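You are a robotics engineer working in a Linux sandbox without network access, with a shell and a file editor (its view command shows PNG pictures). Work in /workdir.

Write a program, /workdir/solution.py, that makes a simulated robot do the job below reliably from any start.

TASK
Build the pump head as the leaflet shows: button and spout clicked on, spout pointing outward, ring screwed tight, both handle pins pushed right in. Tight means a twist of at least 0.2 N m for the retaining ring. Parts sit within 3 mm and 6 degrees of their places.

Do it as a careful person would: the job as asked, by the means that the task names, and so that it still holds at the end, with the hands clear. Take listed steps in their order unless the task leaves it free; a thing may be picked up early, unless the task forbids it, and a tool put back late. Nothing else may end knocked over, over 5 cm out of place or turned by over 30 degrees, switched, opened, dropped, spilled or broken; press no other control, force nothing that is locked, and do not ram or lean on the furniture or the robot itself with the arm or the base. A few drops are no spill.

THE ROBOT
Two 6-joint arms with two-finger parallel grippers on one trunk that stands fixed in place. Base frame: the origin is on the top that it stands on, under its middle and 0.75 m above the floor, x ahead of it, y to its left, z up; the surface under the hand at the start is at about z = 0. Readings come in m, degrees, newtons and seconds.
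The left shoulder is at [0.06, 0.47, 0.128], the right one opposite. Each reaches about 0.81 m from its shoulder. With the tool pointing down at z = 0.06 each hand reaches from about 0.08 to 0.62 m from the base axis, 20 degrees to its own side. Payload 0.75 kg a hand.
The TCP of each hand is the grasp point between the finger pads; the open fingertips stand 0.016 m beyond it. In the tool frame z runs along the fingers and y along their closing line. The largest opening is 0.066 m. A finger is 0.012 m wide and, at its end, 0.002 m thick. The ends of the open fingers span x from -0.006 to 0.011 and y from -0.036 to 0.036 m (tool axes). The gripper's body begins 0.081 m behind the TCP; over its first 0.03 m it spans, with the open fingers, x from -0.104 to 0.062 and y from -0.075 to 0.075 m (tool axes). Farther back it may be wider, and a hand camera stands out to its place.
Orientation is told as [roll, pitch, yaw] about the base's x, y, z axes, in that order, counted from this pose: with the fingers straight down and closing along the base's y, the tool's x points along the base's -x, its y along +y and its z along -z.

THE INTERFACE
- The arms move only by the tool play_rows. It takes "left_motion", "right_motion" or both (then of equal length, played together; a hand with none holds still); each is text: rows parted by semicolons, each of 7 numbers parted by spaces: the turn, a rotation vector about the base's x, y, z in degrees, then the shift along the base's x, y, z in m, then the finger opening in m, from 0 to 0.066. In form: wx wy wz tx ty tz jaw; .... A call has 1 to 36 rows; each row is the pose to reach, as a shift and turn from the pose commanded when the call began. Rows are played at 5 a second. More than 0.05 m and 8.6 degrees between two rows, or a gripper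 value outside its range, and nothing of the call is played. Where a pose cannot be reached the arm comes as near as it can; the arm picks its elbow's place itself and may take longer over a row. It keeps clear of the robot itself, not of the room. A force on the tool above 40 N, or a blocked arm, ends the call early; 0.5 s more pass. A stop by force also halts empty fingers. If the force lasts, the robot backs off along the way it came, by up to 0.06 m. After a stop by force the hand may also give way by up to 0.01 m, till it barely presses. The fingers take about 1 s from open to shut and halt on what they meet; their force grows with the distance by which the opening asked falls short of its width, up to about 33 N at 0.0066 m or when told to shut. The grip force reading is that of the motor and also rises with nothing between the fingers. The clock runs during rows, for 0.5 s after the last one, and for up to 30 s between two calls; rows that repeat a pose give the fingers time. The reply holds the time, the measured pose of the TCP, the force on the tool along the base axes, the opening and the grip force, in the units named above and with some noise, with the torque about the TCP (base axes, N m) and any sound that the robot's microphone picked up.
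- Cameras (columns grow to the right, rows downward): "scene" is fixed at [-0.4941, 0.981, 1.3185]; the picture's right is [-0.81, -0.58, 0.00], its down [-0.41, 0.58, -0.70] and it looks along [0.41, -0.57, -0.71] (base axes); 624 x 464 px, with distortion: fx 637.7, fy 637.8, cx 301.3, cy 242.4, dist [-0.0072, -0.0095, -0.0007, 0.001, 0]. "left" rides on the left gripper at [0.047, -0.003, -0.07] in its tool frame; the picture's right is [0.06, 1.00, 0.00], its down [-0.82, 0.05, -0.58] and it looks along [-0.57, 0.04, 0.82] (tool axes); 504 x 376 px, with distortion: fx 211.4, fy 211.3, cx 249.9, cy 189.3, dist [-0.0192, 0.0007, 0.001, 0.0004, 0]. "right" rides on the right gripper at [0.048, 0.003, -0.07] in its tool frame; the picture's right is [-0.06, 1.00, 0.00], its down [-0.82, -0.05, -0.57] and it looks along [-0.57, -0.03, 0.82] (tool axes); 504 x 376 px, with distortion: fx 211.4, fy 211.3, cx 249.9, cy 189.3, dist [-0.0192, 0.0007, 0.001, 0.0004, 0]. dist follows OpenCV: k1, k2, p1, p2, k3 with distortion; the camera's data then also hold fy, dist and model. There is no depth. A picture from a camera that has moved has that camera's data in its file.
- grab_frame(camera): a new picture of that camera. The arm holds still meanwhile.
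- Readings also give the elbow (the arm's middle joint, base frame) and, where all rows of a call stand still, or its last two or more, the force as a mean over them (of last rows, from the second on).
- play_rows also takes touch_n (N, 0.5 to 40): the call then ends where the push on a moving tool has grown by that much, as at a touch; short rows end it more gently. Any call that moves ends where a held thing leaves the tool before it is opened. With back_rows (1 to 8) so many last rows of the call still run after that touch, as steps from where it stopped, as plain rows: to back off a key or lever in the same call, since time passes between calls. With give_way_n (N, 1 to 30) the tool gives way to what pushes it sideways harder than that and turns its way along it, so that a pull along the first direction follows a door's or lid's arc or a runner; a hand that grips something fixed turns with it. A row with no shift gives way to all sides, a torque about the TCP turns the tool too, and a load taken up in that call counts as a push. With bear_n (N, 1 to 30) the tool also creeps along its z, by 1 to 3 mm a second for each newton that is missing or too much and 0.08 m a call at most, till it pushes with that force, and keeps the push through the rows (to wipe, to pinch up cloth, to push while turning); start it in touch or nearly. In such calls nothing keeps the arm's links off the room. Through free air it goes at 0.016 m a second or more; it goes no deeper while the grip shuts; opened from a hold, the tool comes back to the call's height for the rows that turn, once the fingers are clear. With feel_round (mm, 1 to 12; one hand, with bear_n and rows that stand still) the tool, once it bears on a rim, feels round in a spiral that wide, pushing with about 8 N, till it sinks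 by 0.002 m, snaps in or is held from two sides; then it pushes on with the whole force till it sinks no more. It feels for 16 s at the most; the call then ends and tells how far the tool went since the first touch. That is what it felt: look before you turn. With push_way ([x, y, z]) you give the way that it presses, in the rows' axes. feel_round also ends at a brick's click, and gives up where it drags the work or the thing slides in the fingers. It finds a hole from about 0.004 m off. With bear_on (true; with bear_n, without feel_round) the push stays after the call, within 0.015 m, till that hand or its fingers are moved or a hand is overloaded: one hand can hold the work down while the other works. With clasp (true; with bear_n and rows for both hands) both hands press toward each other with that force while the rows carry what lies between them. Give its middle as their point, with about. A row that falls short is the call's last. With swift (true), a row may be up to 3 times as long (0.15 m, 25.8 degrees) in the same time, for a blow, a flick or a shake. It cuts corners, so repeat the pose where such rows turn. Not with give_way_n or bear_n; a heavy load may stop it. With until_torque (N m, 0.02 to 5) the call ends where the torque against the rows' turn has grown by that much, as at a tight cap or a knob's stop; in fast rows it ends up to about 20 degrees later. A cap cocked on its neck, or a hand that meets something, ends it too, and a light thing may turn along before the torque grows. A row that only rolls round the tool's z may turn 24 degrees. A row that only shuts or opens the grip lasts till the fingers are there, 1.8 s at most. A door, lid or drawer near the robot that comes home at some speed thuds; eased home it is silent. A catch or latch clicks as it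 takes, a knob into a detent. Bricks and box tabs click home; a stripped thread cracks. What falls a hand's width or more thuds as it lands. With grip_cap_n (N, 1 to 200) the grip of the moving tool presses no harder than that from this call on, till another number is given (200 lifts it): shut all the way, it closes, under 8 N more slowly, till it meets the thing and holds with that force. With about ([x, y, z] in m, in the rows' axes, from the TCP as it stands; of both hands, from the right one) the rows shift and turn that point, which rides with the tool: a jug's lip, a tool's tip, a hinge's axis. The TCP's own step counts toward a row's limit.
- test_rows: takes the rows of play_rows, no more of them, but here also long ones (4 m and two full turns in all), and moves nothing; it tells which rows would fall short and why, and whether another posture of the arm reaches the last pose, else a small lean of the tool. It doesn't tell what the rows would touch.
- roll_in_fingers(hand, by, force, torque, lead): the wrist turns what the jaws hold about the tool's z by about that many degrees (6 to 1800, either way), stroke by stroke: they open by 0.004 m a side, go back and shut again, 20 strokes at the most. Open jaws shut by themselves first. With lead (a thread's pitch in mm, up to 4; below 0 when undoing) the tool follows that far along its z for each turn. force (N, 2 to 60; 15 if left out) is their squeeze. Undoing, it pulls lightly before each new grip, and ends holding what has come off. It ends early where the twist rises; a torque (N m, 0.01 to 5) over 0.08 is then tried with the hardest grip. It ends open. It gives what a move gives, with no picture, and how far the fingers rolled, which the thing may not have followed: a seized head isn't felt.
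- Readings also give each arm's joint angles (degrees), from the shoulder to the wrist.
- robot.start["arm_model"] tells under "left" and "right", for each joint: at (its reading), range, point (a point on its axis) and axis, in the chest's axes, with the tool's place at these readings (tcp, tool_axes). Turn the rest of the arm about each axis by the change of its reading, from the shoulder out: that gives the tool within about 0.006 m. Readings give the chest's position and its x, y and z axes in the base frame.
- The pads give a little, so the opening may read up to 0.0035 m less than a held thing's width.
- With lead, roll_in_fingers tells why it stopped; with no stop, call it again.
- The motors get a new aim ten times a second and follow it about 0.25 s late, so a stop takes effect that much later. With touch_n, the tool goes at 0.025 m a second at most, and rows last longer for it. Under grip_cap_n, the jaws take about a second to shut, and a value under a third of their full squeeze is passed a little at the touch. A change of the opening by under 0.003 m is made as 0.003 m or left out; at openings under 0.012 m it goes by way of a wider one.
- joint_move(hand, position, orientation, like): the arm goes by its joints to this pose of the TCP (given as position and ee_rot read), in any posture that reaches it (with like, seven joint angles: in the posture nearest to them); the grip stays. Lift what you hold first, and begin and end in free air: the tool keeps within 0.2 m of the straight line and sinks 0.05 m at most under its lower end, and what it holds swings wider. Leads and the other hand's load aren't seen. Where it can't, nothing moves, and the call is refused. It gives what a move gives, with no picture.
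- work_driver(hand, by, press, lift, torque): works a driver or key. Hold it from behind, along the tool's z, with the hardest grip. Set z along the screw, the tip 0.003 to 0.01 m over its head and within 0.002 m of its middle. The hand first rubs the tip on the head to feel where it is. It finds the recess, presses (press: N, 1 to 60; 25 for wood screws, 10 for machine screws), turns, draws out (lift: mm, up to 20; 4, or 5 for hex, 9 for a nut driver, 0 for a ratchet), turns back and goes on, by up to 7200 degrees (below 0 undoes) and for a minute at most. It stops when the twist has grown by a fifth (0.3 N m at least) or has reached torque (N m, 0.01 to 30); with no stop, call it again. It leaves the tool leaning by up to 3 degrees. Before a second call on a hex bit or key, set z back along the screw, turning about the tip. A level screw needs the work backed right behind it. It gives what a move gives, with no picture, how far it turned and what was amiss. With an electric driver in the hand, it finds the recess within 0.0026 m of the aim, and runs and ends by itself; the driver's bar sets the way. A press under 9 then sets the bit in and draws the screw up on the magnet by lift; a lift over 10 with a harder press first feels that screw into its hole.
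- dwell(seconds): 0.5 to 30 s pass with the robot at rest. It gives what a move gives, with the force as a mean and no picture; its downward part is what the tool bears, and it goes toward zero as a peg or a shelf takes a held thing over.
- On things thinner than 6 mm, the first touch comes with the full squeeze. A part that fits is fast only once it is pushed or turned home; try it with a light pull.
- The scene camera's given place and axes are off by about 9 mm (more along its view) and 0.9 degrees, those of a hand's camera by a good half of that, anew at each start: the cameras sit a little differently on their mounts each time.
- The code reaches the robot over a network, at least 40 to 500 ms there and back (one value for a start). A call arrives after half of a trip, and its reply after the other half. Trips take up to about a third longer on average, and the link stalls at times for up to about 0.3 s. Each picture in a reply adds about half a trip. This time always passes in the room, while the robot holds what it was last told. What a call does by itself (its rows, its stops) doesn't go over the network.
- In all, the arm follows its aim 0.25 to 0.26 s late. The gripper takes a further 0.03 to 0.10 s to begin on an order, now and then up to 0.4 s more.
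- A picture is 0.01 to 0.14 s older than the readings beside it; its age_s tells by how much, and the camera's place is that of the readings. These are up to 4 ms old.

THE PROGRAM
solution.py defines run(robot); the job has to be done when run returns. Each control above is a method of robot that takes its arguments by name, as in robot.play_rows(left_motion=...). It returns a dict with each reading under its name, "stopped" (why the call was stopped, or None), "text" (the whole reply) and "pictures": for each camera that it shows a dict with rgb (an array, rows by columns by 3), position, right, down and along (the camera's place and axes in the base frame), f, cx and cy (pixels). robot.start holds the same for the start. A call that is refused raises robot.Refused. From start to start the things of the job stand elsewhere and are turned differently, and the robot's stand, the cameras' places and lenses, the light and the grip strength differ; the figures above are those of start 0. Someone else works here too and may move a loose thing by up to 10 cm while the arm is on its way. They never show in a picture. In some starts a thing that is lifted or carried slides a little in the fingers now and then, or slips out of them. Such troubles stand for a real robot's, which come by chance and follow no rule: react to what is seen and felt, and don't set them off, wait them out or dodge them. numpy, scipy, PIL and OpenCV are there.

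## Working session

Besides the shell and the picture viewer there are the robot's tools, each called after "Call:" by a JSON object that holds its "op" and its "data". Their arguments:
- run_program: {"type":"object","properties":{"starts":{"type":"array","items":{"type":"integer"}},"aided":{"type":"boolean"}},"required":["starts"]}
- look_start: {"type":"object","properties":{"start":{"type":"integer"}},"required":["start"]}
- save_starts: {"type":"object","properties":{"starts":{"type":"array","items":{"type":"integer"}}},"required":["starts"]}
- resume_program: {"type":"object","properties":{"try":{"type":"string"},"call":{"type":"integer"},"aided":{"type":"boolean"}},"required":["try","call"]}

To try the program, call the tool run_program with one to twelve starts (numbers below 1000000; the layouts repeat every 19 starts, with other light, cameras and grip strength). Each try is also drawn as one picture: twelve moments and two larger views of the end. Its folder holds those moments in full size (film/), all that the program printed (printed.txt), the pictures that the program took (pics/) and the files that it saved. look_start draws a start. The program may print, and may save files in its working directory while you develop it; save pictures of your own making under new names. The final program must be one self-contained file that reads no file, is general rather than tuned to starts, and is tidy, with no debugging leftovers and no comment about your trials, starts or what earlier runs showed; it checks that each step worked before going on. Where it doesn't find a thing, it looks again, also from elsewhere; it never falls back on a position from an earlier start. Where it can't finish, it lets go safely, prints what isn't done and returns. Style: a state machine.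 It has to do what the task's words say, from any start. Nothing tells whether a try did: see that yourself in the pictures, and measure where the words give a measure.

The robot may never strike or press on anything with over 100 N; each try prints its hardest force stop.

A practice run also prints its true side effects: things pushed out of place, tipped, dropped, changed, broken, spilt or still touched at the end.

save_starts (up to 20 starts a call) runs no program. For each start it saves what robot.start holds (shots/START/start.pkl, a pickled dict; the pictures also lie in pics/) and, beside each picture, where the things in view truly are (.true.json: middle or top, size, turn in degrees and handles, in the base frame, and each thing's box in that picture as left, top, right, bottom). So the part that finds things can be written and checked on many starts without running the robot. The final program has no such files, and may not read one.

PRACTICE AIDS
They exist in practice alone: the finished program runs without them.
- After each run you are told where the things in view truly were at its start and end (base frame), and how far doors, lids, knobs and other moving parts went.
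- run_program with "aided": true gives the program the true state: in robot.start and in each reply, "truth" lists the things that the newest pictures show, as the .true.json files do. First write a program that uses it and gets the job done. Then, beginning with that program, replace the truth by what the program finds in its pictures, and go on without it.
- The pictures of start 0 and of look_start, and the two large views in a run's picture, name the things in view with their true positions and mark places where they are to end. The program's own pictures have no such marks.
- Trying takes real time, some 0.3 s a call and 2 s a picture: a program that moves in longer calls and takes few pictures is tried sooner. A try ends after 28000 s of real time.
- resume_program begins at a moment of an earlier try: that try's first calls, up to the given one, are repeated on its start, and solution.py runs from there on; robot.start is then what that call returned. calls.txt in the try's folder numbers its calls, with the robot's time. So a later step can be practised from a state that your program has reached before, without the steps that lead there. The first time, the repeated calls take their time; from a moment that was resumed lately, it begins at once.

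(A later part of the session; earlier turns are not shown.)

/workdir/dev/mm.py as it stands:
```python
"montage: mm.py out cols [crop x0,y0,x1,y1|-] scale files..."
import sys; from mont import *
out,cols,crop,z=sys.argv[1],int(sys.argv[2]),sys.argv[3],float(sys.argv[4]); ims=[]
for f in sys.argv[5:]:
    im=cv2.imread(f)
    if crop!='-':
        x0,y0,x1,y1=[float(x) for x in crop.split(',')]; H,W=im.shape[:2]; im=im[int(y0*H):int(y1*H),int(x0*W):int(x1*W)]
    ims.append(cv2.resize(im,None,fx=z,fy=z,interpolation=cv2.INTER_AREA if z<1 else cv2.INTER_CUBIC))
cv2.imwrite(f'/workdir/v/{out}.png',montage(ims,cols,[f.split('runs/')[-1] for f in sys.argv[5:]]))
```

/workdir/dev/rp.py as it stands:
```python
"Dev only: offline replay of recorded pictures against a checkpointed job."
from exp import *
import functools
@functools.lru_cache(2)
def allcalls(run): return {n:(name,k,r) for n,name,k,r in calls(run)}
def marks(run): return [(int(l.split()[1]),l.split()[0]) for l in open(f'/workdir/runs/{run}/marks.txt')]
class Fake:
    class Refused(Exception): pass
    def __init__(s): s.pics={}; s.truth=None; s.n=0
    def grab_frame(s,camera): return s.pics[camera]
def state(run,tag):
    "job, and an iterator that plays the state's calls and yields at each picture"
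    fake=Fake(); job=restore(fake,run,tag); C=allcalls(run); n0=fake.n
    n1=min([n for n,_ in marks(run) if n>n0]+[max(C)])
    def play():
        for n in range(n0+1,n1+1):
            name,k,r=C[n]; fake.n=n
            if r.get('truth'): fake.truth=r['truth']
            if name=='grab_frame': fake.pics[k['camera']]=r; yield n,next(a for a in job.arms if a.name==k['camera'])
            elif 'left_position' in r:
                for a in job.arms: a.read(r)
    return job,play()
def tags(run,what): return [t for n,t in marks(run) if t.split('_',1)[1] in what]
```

```bash
cd /workdir; cat dev/exp.py; for s in 0 1 2 3 4 5 7 10; do echo "--- $s"; grep -n "insert" runs/034_start$s/marks.txt | tr '\n' ' '; echo; done; du -sh runs; df -h /workdir | tail -1
```

```text
"Dev only: checkpoints and reports for experiments."
import sys,time,io,os,glob; from core import *; from spy import *; import core
GALL={(n,k,i,j):g for n,D in (('F',FITTING),('P',SHIFTING)) for k,fs in D.items() for i,f in enumerate(fs) for j,g in enumerate(f)}; GID={id(g):k for k,g in GALL.items()}
def grip(k):
    if k[0]=='grip': return GALL.get(k[1]) or GALL[k[1][:2]+(0,0)]
    for key,g in GALL.items():
        if key[:2]==k[1] and np.allclose(g.site,k[2],atol=1e-6) and np.allclose(g.held,k[3],atol=1e-6): return g
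    g=Grip(k[2],k[4],0); g.held=k[3]; g.tool=g.site@inverse(g.held); return g
class P(pickle.Pickler):
    def persistent_id(s,o): return 'robot' if isinstance(o,Spy) else 'world' if o is WORLD else 'shape' if isinstance(o,Shape) else ('G',GID[id(o)][:2],o.site,o.held,o.width) if id(o) in GID else None
class U(pickle.Unpickler):
    def persistent_load(s,k): return s.robot if k=='robot' else WORLD if k=='world' else None if k=='shape' else grip(k)
    def find_class(s,m,n): return TOP[0] if m=='core' and n in('Fitter','Watch','Hands','Bench','Job') else super().find_class(m,n)
TOP=[[c for c in vars(core).values() if isinstance(c,type) and issubclass(c,Bench)][-1]]
def save(b,tag):
    with open(f'state_{tag}.pkl','wb') as f: P(f).dump((b.robot.n,b))
    open("marks.txt","a").write(f"{tag} {b.robot.n}\n")
def restore(robot,run,tag):
    u=U(open(f'/workdir/runs/{run}/state_{tag}.pkl','rb')); u.robot=robot; n,b=u.load()
    if robot: robot.n=n
    for t in b.things+list(b.fitted): t.shape=SHAPES[t.kind]
    for o,new in [(t,Thing(t.kind)) for t in b.things+list(b.fitted)]:
        for k,v in vars(new).items():
            if not hasattr(o,k): setattr(o,k,v)
    b.reshape()
    return b
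def true(robot,name):
    return [(t['centre'],t['yaw'],t['tilt'],t['foot_top_z']) for t in robot.truth or [] if name in t['name']]
def snap(b,views,name,z=2):
    from lay import draw
    items=[(t.shape,t.value) for t in b.things if not t.lost or t is getattr(b,'part',0) or t is b.pump]
    cv2.imwrite(f'{name}.png',np.hstack([draw(v,items,z) for v in (views if isinstance(views,(list,tuple)) else [views])]))
def rel(robot,name):
    a=true(robot,name); h=true(robot,'housing')
    return (((np.array(a[0][0][:2])-h[0][0][:2])/MM).round().tolist(), a[0][2], a[0][3]) if a and h else (a,h)
NAME=dict(valve='valve',spring='spring',bellows='bellows',button='pump button',ring='retaining',spout='spout',handle='carrying',pin='pin')
def sounds(r): return [l for l in r['text'].split('\n') if not l.startswith(('left_','right_','chest','clock','left joints','right joints'))]
def here(): return os.getcwd().split('start')[-1]
--- 0
5:58_insert 58 10:98_insert 98 15:133_insert 133 20:185_insert 185 25:229_insert 229 29:236_insert 236 38:357_insert 357 42:452_insert 452 47:552_insert 552 52:612_insert 612 57:672_insert 672 64:733_insert 733 69:752_insert 752 74:814_insert 814 79:909_insert 909 83:1005_insert 1005 87:1101_insert 1101 
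--- 1
5:59_insert 59 10:97_insert 97 15:131_insert 131 20:173_insert 173 25:235_insert 235 34:356_insert 356 39:402_insert 402 43:473_insert 473 64:577_insert 577 69:629_insert 629 73:666_insert 666 78:688_insert 688 82:715_insert 715 
--- 2
5:59_insert 59 10:95_insert 95 15:129_insert 129 20:173_insert 173 25:215_insert 215 39:391_insert 391 44:455_insert 455 49:559_insert 559 53:635_insert 635 58:735_insert 735 65:802_insert 802 69:804_insert 804 73:806_insert 806 77:808_insert 808 81:810_insert 810 85:812_insert 812 90:832_insert 832 94:921_insert 921 
--- 3
5:61_insert 61 10:134_insert 134 15:172_insert 172 23:268_insert 268 28:307_insert 307 36:417_insert 417 41:476_insert 476 54:560_insert 560 59:624_insert 624 64:726_insert 726 69:788_insert 788 73:819_insert 819 77:906_insert 906 
--- 4
5:61_insert 61 10:87_insert 87 15:124_insert 124 20:158_insert 158 25:199_insert 199 30:240_insert 240 39:378_insert 378 44:419_insert 419 49:469_insert 469 53:490_insert 490 57:516_insert 516 61:534_insert 534 66:555_insert 555 70:616_insert 616 74:716_insert 716 79:786_insert 786 84:857_insert 857 88:948_insert 948 93:999_insert 999 98:1086_insert 1086 103:1143_insert 1143 
--- 5
5:58_insert 58 10:99_insert 99 23:167_insert 167 28:207_insert 207 33:248_insert 248 42:396_insert 396 47:454_insert 454 52:549_insert 549 69:723_insert 723 74:750_insert 750 79:787_insert 787 84:837_insert 837 
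--- 7
5:80_insert 80 10:114_insert 114 15:163_insert 163 20:204_insert 204 25:245_insert 245 34:368_insert 368 39:416_insert 416 44:465_insert 465 49:552_insert 552 
--- 10
5:63_insert 63 10:113_insert 113 15:148_insert 148 20:198_insert 198 25:245_insert 245 33:343_insert 343 38:404_insert 404 43:447_insert 447 47:524_insert 524 
5.6G	runs
/dev/vda        252G  7.2G   74G   9% /
```

View /workdir/start0/pics/000_scene.png

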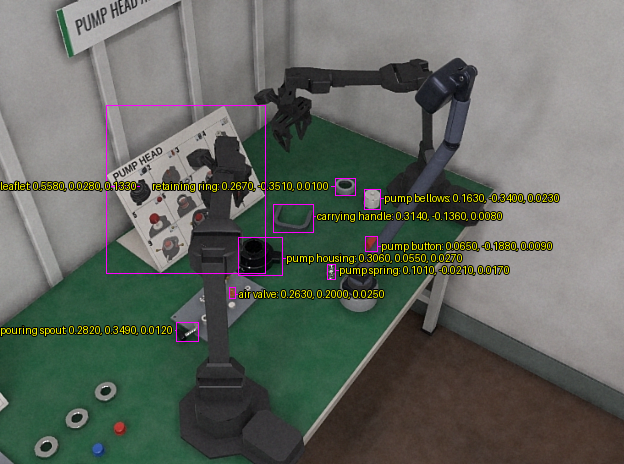

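```bash
cd /workdir; awk '/== 552 /,/== 815 /' runs/034_start0/log.txt | cut -c1-230 | head -70
```

```text
== 552 t None fetch ['handle']
== 552 t None insert ['handle']
    fit housing sc 0.41 paint 0.82 at [282.  16.  38.] yaw 59 true (269 2 27 y151 t0)
    fit housing sc 0.38 paint 0.92 at [282.  18.  38.] yaw 59 true (269 2 27 y151 t0)
    watch [ 0.37  0.49 64.11  0.68 -0.18 -0.25] sc [0.39 0.41 0.37 0.64] F [ 0.2 -0.7 -0.6] true (250 -30 100 y151 t1) | (269 2 27 y151 t0)
    watch [-0.39  1.73 24.77  0.08 -0.14  0.21] sc [0.4  0.38 0.37 0.43] F [-2.4 -2.4 -2.4] true (249 -30 60 y151 t1) | (269 2 27 y151 t0)
    watch [-0.17  0.23 18.76 -0.21 -0.23 -0.43] sc [0.34 0.31 0.39 0.39] F [-0.6 -1.9 -1.4] true (250 -30 55 y151 t0) | (269 2 27 y151 t0)
    watch [ 0.66  0.49 16.32  0.03 -0.55  0.11] sc [0.29 0.31 0.36 0.42] F [-0.3 -1.8 -0.2] true (251 -30 52 y151 t1) | (269 2 27 y151 t0)
    watch [-1.1  -0.06 19.08  0.09  0.14 -0.2 ] sc [0.28 0.34 0.35 0.35] F [-0.2 -1.3 -1. ] true (251 -31 55 y151 t0) | (269 2 27 y151 t0)
    watch [ 0.58 -1.24 15.42 -0.18 -0.28 -0.46] sc [0.25 0.33 0.38 0.38] F [-0.7 -1.7 -0.1] true (252 -30 51 y151 t1) | (269 2 27 y151 t0)
    watch [ 0.57  0.25 19.63 -0.02 -0.45  0.46] sc [0.26 0.34 0.37 0.37] F [ 2.2  2.9 -0.4] true (251 -30 56 y152 t1) | (269 2 27 y151 t0)
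    watch [-0.6  -0.04 13.21 -0.12  0.12 -0.06] sc [0.24 0.34 0.38 0.35] F [-0.6 -0.2  0.7] true (251 -30 50 y151 t0) | (269 2 27 y151 t0)
    watch [ 0.74  0.24  5.61  0.05 -0.07 -0.17] sc [0.26 0.36 0.41 0.32] F [ 2.2  4.  -0.3] true (251 -30 42 y151 t1) | (269 2 27 y151 t0)
    watch [ 0.35  0.17 -0.12  0.07  0.26  0.17] sc [0.22 0.39 0.45 0.32] F [ 2.5  5.1 -0.5] true (251 -30 37 y151 t0) | (269 2 27 y151 t0)
== 595 t 1114.6 check ['handle']
    fit housing sc 0.36 paint 0.94 at [282.  18.  38.] yaw 60 true (269 3 27 y151 t0)
    measure handle off [-0.05  0.16  0.34 -1.73  1.1   0.07] sc 0.53 paint 0.90 true (253 -26 36 y152 t0) | (269 3 27 y151 t0)
== 597 t None choose ['pin']
== 597 t None arrange ['pin']
== 597 t None fetch ['pin']
    fit pin sc 0.54 paint 0.91 at [323. 247.  13.] yaw -1 true (316 246 16 y93 t91) (316 171 16 y93 t91)
    fit pin sc 0.49 paint 0.91 at [323. 247.  12.] yaw 0 true (316 246 16 y93 t91) (316 171 16 y93 t91)
    take left pin w 11.6 z [ 0.   0.1 -1. ] held [-0.89  0.03  0.34 -0.03 -0.24 -0.72]
== 612 t None fetch ['pin']
== 612 t None insert ['pin']
    fit housing sc 0.43 paint 0.82 at [278.  20.  40.] yaw 63 true (269 3 27 y151 t0)
    fit housing sc 0.46 paint 0.86 at [282.  15.  38.] yaw 59 true (269 3 27 y151 t0)
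    watch [15.27 56.83 32.57  5.8   0.24 -0.93] sc [0.43 0.41 0.5  0.45] F [ 0.1  0.2 -0.6] true (197 43 94 y-100 t94) (316 171 16 y93 t91) | (269 3 27 y151 t0)
    watch [-0.49 -0.95 33.21 -0.09  0.74 -0.15] sc [0.44 0.49 0.63 0.28] F [-1.7  2.6 -2.5] true (197 43 36 y-124 t89) (316 171 16 y93 t91) | (269 3 27 y151 t0)
    watch [ 0.41 -0.28 26.37  0.28  0.17 -0.03] sc [0.45 0.44 0.61 0.31] F [-0.9  1.2 -2.2] true (203 40 37 y-122 t89) (316 171 16 y93 t91) | (269 3 27 y151 t0)
    watch [ 0.37 -0.2  20.68 -0.05 -0.28 -0.01] sc [0.42 0.43 0.59 0.32] F [-1.4  2.  -1.3] true (207 38 37 y-123 t89) (316 171 16 y93 t91) | (269 3 27 y151 t0)
    watch [ 0.67 -0.31 14.49 -0.35 -0.63 -0.06] sc [0.45 0.27 0.55 0.36] F [-1.6  0.7 -1.8] true (213 34 37 y-125 t89) (316 171 16 y93 t91) | (269 3 27 y151 t0)
    watch [ 0.45 -0.03  8.06  0.08 -0.12 -0.17] sc [0.44 0.29 0.56 0.23] F [-1.3  1.8 -1.9] true (219 32 37 y-124 t89) (316 171 16 y93 t91) | (270 3 27 y151 t0)
== 640 t 1196.4 check ['pin']
    fit housing sc 0.38 paint 0.86 at [281.  18.  38.] yaw 59 true (270 3 27 y151 t0)
    measure pin off [-0.3  -1.36  2.21  2.05  0.42  0.03] sc 0.52 paint 0.76 true (218 31 35 y-101 t95) (316 171 16 y93 t91) | (270 3 27 y151 t0)
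== 642 t None choose ['pin']
== 642 t None arrange ['pin']
    fit housing sc 0.40 paint 0.89 at [274.  23.  38.] yaw 60 true (270 3 27 y151 t0)
    fit housing sc 0.39 paint 0.92 at [274.  23.  38.] yaw 60 true (270 3 27 y151 t0)
    take left housing w 59.7 z [ 0.    0.01 -1.  ] held [-0.36  0.01  0.41 -0.03 -0.16  0.03]
    fit housing sc 0.46 paint 0.90 at [251.   1.  38.] yaw 149 true (268 1 27 y-119 t0)
== 661 t None fetch ['pin']
    fit pin sc 0.50 paint 0.92 at [322. 173.  13.] yaw -1 true (240 -50 35 y-9 t95) (316 171 16 y93 t91)
    fit pin sc 0.48 paint 0.93 at [322. 173.  13.] yaw 0 true (240 -50 35 y-9 t95) (316 171 16 y93 t91)
    take left pin w 11.6 z [-0.    0.15 -0.99] held [-1.21  0.03  0.33 -0.03 -0.13 -0.54]
== 672 t None fetch ['pin']
== 672 t None insert ['pin']
    fit housing sc 0.49 paint 0.83 at [251.   3.  37.] yaw 146 true (268 1 27 y-119 t0)
    fit housing sc 0.54 paint 0.74 at [250.   1.  39.] yaw 149 true (268 1 27 y-119 t0)
    watch [ 1.74 61.71 19.19  0.1   1.19  0.01] sc [0.49 0.25 0.48 0.32] F [ 1.5 -0.4 -0.2] true (312 74 95 y-125 t92) | (268 1 27 y-119 t0)
    watch [-0.49  0.39 30.85  0.05 -0.53 -0.11] sc [0.48 0.16 0.49 0.27] F [-2.3  2.2 -2.1] true (320 83 34 y-124 t92) | (268 1 27 y-119 t0)
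    watch [ 0.22  0.03 27.02  0.03 -0.18 -0.03] sc [0.48 0.16 0.52 0.26] F [ 1.4 -1.  -1. ] true (317 80 34 y-121 t91) | (268 1 27 y-119 t0)
    watch [ 0.6  -0.71 21.15 -0.12 -0.96  0.03] sc [0.45 0.18 0.46 0.26] F [-3.2  4.2 -1.7] true (314 74 34 y-129 t92) | (268 1 27 y-119 t0)
    watch [ 0.79 -0.29 14.   -0.06  0.15  0.04] sc [0.42 0.16 0.47 0.26] F [-2.1  1.7 -1.7] true (311 67 34 y-130 t92) | (268 1 27 y-119 t0)
    watch [-0.16 -1.35  7.12 -0.02  0.69  0.11] sc [0.46 0.21 0.47 0.42] F [ 3.9 -4.9  0. ] true (309 61 33 y-130 t92) | (268 1 27 y-119 t0)
== 701 t 1304.7 check ['pin']
    fit housing sc 0.35 paint 0.73 at [261.  11.  32.] yaw 149 true (268 1 27 y-119 t0)
    measure !! the pin is not where it was pin off None sc 0.14 paint 0.17 true (322 57 7 y174 t90) | (268 1 27 y-119 t0)
check: the pin is not where it was
== 703 t None recover ['pin']
== 705 t 1307.8 choose ['pin']
== 705 t 1307.8 search ['pin']
    locate pin lost False sc 0.68 at [327.  53.   6.] z [ 0.08  1.   -0.04] true (322 57 7 y174 t90)
== 718 t None choose ['pin']
== 718 t None arrange ['pin']
== 718 t None fetch ['pin']
    fit pin sc 0.63 paint 0.96 at [326.  50.   3.] yaw -92 true (322 57 7 y174 t90)
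    fit pin sc 0.60 paint 0.97 at [326.  52.   5.] yaw -90 true (322 57 7 y174 t90)
    take left pin w 11.6 z [-0.01 -0.46 -0.89] held [ 0.58  0.1   2.16 -0.02  1.23 -0.26]
```

```bash
cd /workdir/dev; export OMP_NUM_THREADS=1 OPENBLAS_NUM_THREADS=1; time N=4 python3 w1.py 034_start0 034_start1 034_start7 034_start10 pin 2>&1 | cut -c1-170
```

```text
_start0 620 pin     out  32.6 err [-1.4 -2.4 -1.5] tilt 95.6/94 yaw -1.0 sc [43 41 50 44] gain [ 0 11] held [-0.8 -0.4 -6.2]
_start0 623 pin     out  33.2 err [-0.9 -1.7 -1.7] tilt 89.7/89 yaw -1.3 sc [43 48 62 28] gain [0 0] held [-0.8 -0.5 -6.2]
_start0 629 pin     out  26.4 err [-1.7 -1.8 -1.9] tilt 90.2/89 yaw -1.6 sc [44 44 61 31] gain [0 0] held [-1.  -0.3 -6.1]
_start0 632 pin     out  20.7 err [-1.7 -3.  -1.8] tilt 90.0/89 yaw -1.4 sc [41 43 59 31] gain [0 1] held [-0.9 -0.4 -6.2]
_start0 681 pin     out  19.2 err [ 4.4 18.5  2. ] tilt 90.1/92 yaw -2.0 sc [48 24 48 32] gain [1 0] held [-1.1  0.3 -0.1]
_start0 684 pin     out  30.9 err [ 4.3 18.6  1.7] tilt 90.1/92 yaw -1.6 sc [47 15 48 26] gain [-1  4] held [-1.3  0.2 -0.1]
_start0 690 pin     out  27.0 err [ 3.9 18.3  1.3] tilt 90.0/91 yaw -1.0 sc [48 16 51 25] gain [0 6] held [-1.3  0.4 -0.1]
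_start0 693 pin     out  21.2 err [ 4.4 17.5  0.6] tilt 89.9/92 yaw -0.8 sc [44 18 45 26] gain [0 3] held [-1.3  0.6 -0.1]
034_start0 735 the housing is not where it was
_start0 763 pin     out  21.8 err [ 4.9 15.   9.1] tilt 89.7/84 yaw -1.9 sc [48 14 43 46] gain [1 0] held [0.5 2.3 1.3]
_start0 767 pin     out  32.1 err [ 5.4 15.6  8.4] tilt 90.0/84 yaw -1.9 sc [45 11 45 22] gain [ 0 -1] held [0.5 2.4 1.2]
_start0 778 pin     out  26.6 err [ 6.4 15.2  8.6] tilt 89.7/84 yaw -2.1 sc [36 11 48 16] gain [-6  4] held [0.5 2.3 1.3]
_start0 781 pin     out  27.3 err [ 7.6 14.2  9. ] tilt 89.6/84 yaw -2.6 sc [36 11 49 17] gain [0 1] held [0.6 2.1 1.3]
_start0 826 pin     out  20.5 err [ 4.9 15.   8.6] tilt 90.0/84 yaw -1.9 sc [48 14 42 32] gain [0 1] held [1.  2.6 1.4]
_start0 829 pin     out  31.4 err [ 5.9 16.3  8. ] tilt 90.1/84 yaw -2.0 sc [46 11 43 27] gain [0 0] held [0.9 2.8 1.3]
_start0 835 pin     out  27.5 err [ 6.1 15.7  8.3] tilt 90.0/84 yaw -1.9 sc [45 10 46 26] gain [0 3] held [0.9 2.9 1.3]
_start0 838 pin     out  21.5 err [ 6.1 14.5  7.7] tilt 89.8/83 yaw -1.8 sc [44 11 51 34] gain [-10  -3] held [0.9 2.9 1.2]
_start0 918 pin     out  31.2 err [-0.   4.6 -1.5] tilt 90.1/84 yaw -1.0 sc [45 54 40 40] gain [0 3] held [0.8 3.  1.4]
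_start0 921 pin     out  31.4 err [-0.1  5.3 -1. ] tilt 90.2/84 yaw -1.1 sc [46 53 49 37] gain [ 0 -6] held [0.9 2.9 1.3]
_start0 927 pin     out  27.2 err [-0.9  5.4 -0.5] tilt 89.7/83 yaw -0.7 sc [45 54 49 31] gain [0 0] held [0.9 2.9 1.3]
_start0 930 pin     out  21.2 err [-0.3  5.1 -0.9] tilt 90.1/84 yaw -0.8 sc [45 53 45 32] gain [0 1] held [0.8 3.  1.3]
_start0 1015 pin     out  32.8 err [ 0.2  5.1 -0.7] tilt 89.6/83 yaw -1.4 sc [45 50 38 38] gain [0 1] held [0.9 2.8 1.3]
_start0 1018 pin     out  32.8 err [0.4 3.7 0.2] tilt 90.1/84 yaw -1.4 sc [46 49 52 29] gain [0 8] held [1.  2.5 1.2]
_start0 1023 pin     out  27.5 err [0.5 4.1 0.4] tilt 90.2/84 yaw -1.0 sc [43 50 50 32] gain [0 7] held [1.1 2.3 1.2]
_start0 1026 pin     out  21.7 err [ 0.6  2.8 -1.2] tilt 81.6/83 yaw -0.8 sc [39 44 57 56] gain [ 0 15] held [1.2 1.9 9.5]
_start0 1111 pin     out  33.0 err [-0.4  4.7  0.1] tilt 89.8/83 yaw -0.9 sc [49 51 37 43] gain [0 5] held [0.9 2.8 1.3]
_start0 1114 pin     out  34.2 err [-0.6  2.5 -0.9] tilt 83.6/84 yaw -0.4 sc [49 53 56 46] gain [ 0 10] held [1.4 1.3 7.8]
_start0 1125 pin     out  25.7 err [ 0.   3.1 -0.4] tilt 89.8/90 yaw  0.2 sc [43 48 53 44] gain [0 0] held [1.2 2.2 8. ]
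_start0 1128 pin     out  26.9 err [-0.5  3.3 -0.6] tilt 90.1/90 yaw  0.2 sc [42 51 53 46] gain [0 0] held [1.2 2.2 8. ]
_start1 588 pin     out  36.3 err [-0.   2.5  0.2] tilt 89.9/90 yaw  0.2 sc [33 60 52 50] gain [0 4] held [ 0.5 -0.9  0.3]
_start1 591 pin     out  32.6 err [-0.8  1.3 -1.5] tilt 89.7/90 yaw  0.2 sc [29 49 60 39] gain [0 2] held [ 0.5 -0.9  0.4]
_start1 596 pin     out  26.2 err [-1.1  1.  -1.1] tilt 90.0/90 yaw  0.2 sc [25 54 55 45] gain [0 3] held [ 0.6 -0.7  0.5]
_start1 599 pin     out  22.2 err [-0.   1.  -1.8] tilt 89.8/90 yaw -0.1 sc [24 48 56 40] gain [0 1] held [ 0.5 -0.4  0.5]
_start1 637 pin     out  38.8 err [ 0.  -3.2  2.4] tilt 90.4/92 yaw  0.4 sc [48 15 46 49] gain [ 0 -2] held [ 0.3  1.7 -1. ]
_start1 640 pin     out  33.2 err [-1.  -2.9  3.6] tilt 90.0/92 yaw  0.2 sc [44 14 46 40] gain [-4  0] held [ 0.4  1.6 -0.9]
_start1 644 pin     out  26.4 err [-1.  -3.9  3.3] tilt 90.3/92 yaw -0.0 sc [41 17 43 36] gain [-6  3] held [ 0.4  1.7 -1. ]
_start1 647 pin     out  20.8 err [-0.8 -2.4  3.5] tilt 89.8/92 yaw  0.3 sc [44 13 45 34] gain [0 0] held [ 0.2  2.  -0.9]
034_start1 671 the housing is not where it was
_start1 700 pin     out  37.8 err [ 0.4 -0.2 -1.3] tilt 92.5/92 yaw  0.9 sc [58 41 47 38] gain [ 0 10] held [ 1.4  1.3 -3.1]
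_start1 703 pin     out  34.6 err [ 0.   0.7 -1.1] tilt 89.9/89 yaw  0.8 sc [56 43 52 35] gain [0 0] held [ 1.3  0.9 -3.2]
_start1 706 pin     out  27.4 err [ 0.5  0.7 -0.3] tilt 90.1/89 yaw  0.9 sc [55 37 48 52] gain [0 0] held [ 1.4  0.8 -3.2]
_start1 725 pin     out  35.0 err [0.2 0.2 0.1] tilt 89.8/89 yaw  0.6 sc [46 39 54 58] gain [ 0 -2] held [ 1.5  1.2 -3. ]
_start1 728 pin     out  32.4 err [ 0.2  0.8 -0.5] tilt 90.1/89 yaw  0.7 sc [45 38 45 39] gain [0 2] held [ 1.4  0.9 -3.1]
_start1 732 pin     out  26.7 err [ 0.3  0.9 -0.5] tilt 90.0/89 yaw  0.8 sc [42 34 46 39] gain [0 0] held [ 1.4  0.9 -3.1]
_start1 735 pin     out  20.6 err [ 0.9  1.  -0. ] tilt 89.9/89 yaw  1.2 sc [42 32 46 33] gain [0 1] held [ 1.3  0.9 -3.1]
_start7 474 pin     out  38.0 err [ 0.5 -0.5  1.2] tilt 90.1/87 yaw  0.3 sc [57 41 38 71] gain [0 1] held [-0.2  1.7  2.5]
_start7 477 pin     out  32.3 err [-1.1 -0.9 -0.1] tilt 89.7/87 yaw -0.2 sc [56 26 46 41] gain [2 0] held [-0.6  1.6  2.5]
_start7 482 pin     out  26.9 err [-0.5 -0.5 -0.2] tilt 89.4/86 yaw -1.0 sc [50 30 43 32] gain [ 0 -1] held [-0.5  2.   2.5]
_start7 486 pin     out  25.9 err [-0.9 -0.1 -0.4] tilt 89.7/87 yaw -1.3 sc [46 24 41 36] gain [1 0] held [-0.5  2.2  2.6]
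_start7 560 pin     out  32.4 err [-1.1  0.2  1.3] tilt 89.5/89 yaw  0.6 sc [46 59 31 65] gain [0 7] held [ 0.7  0.9 -0.1]
_start7 563 pin     out  33.1 err [-0.2  0.1 -0. ] tilt 89.7/89 yaw  0.6 sc [43 48 42 56] gain [0 0] held [0.9 1.3 0.1]
_start7 568 pin     out  27.1 err [-0.  -0.3  0.3] tilt 89.4/89 yaw  0.5 sc [40 44 45 44] gain [0 0] held [0.7 1.5 0.1]
_start7 572 pin     out  26.1 err [-0.3 -0.2 -0.4] tilt 89.4/89 yaw  0.5 sc [39 46 45 47] gain [0 0] held [0.7 1.5 0.1]
start10 455 pin     out  29.0 err [ 1.4  1.4 -2.2] tilt 89.8/98 yaw  0.5 sc [51 25 40 36] gain [2 6] held [-0.6  0.3 -0.2]
start10 458 pin     out  30.6 err [-0.1  0.8 -0.9] tilt 89.8/98 yaw  0.1 sc [48 30 47 32] gain [4 3] held [-0.4  0.3 -0.2]
start10 462 pin     out  26.6 err [ 0.2  1.  -1.4] tilt 90.2/98 yaw  0.0 sc [47 32 45 34] gain [0 4] held [-0.3  0.1 -0.2]
start10 465 pin     out  23.4 err [ 0.5  0.6 -1.1] tilt 89.7/98 yaw  0.1 sc [47 30 46 30] gain [0 1] held [-0.4  0.1 -0.2]
start10 534 pin     out  32.5 err [-0.6  0.   1. ] tilt 90.2/95 yaw  0.4 sc [53 36 41 36] gain [0 3] held [-0.4  0.6 -0.2]
start10 537 pin     out  32.6 err [0.6 0.  0.7] tilt 90.1/95 yaw  0.3 sc [50 40 50 35] gain [0 4] held [-0.4  0.2 -0.2]
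start10 540 pin     out  27.2 err [0.4 0.5 0.6] tilt 89.7/95 yaw  0.1 sc [49 35 43 36] gain [0 3] held [-0.4  0.3 -0.2]
start10 543 pin     out  21.5 err [-0.   0.6  0.6] tilt 89.8/95 yaw -0.2 sc [49 28 42 31] gain [1 2] held [-0.4  0.3 -0.2]
real	0m26.608s
user	0m45.252s
sys	0m2.314s
```

```bash
cd /workdir/dev; export OMP_NUM_THREADS=1 OPENBLAS_NUM_THREADS=1; PIC="681 927" N=3 python3 w1.py 034_start0 pin >/dev/null 2>&1; PIC="462" N=3 python3 w1.py 034_start10 pin > /dev/null; cd ..; python3 dev/mm.py a 1 - 0.75 v/w681.png v/w927.png v/w462.png; python3 -c "
import cv2; print(cv2.imread('/workdir/v/a.png').shape)"
```

```text
(1692, 1512, 3)
```

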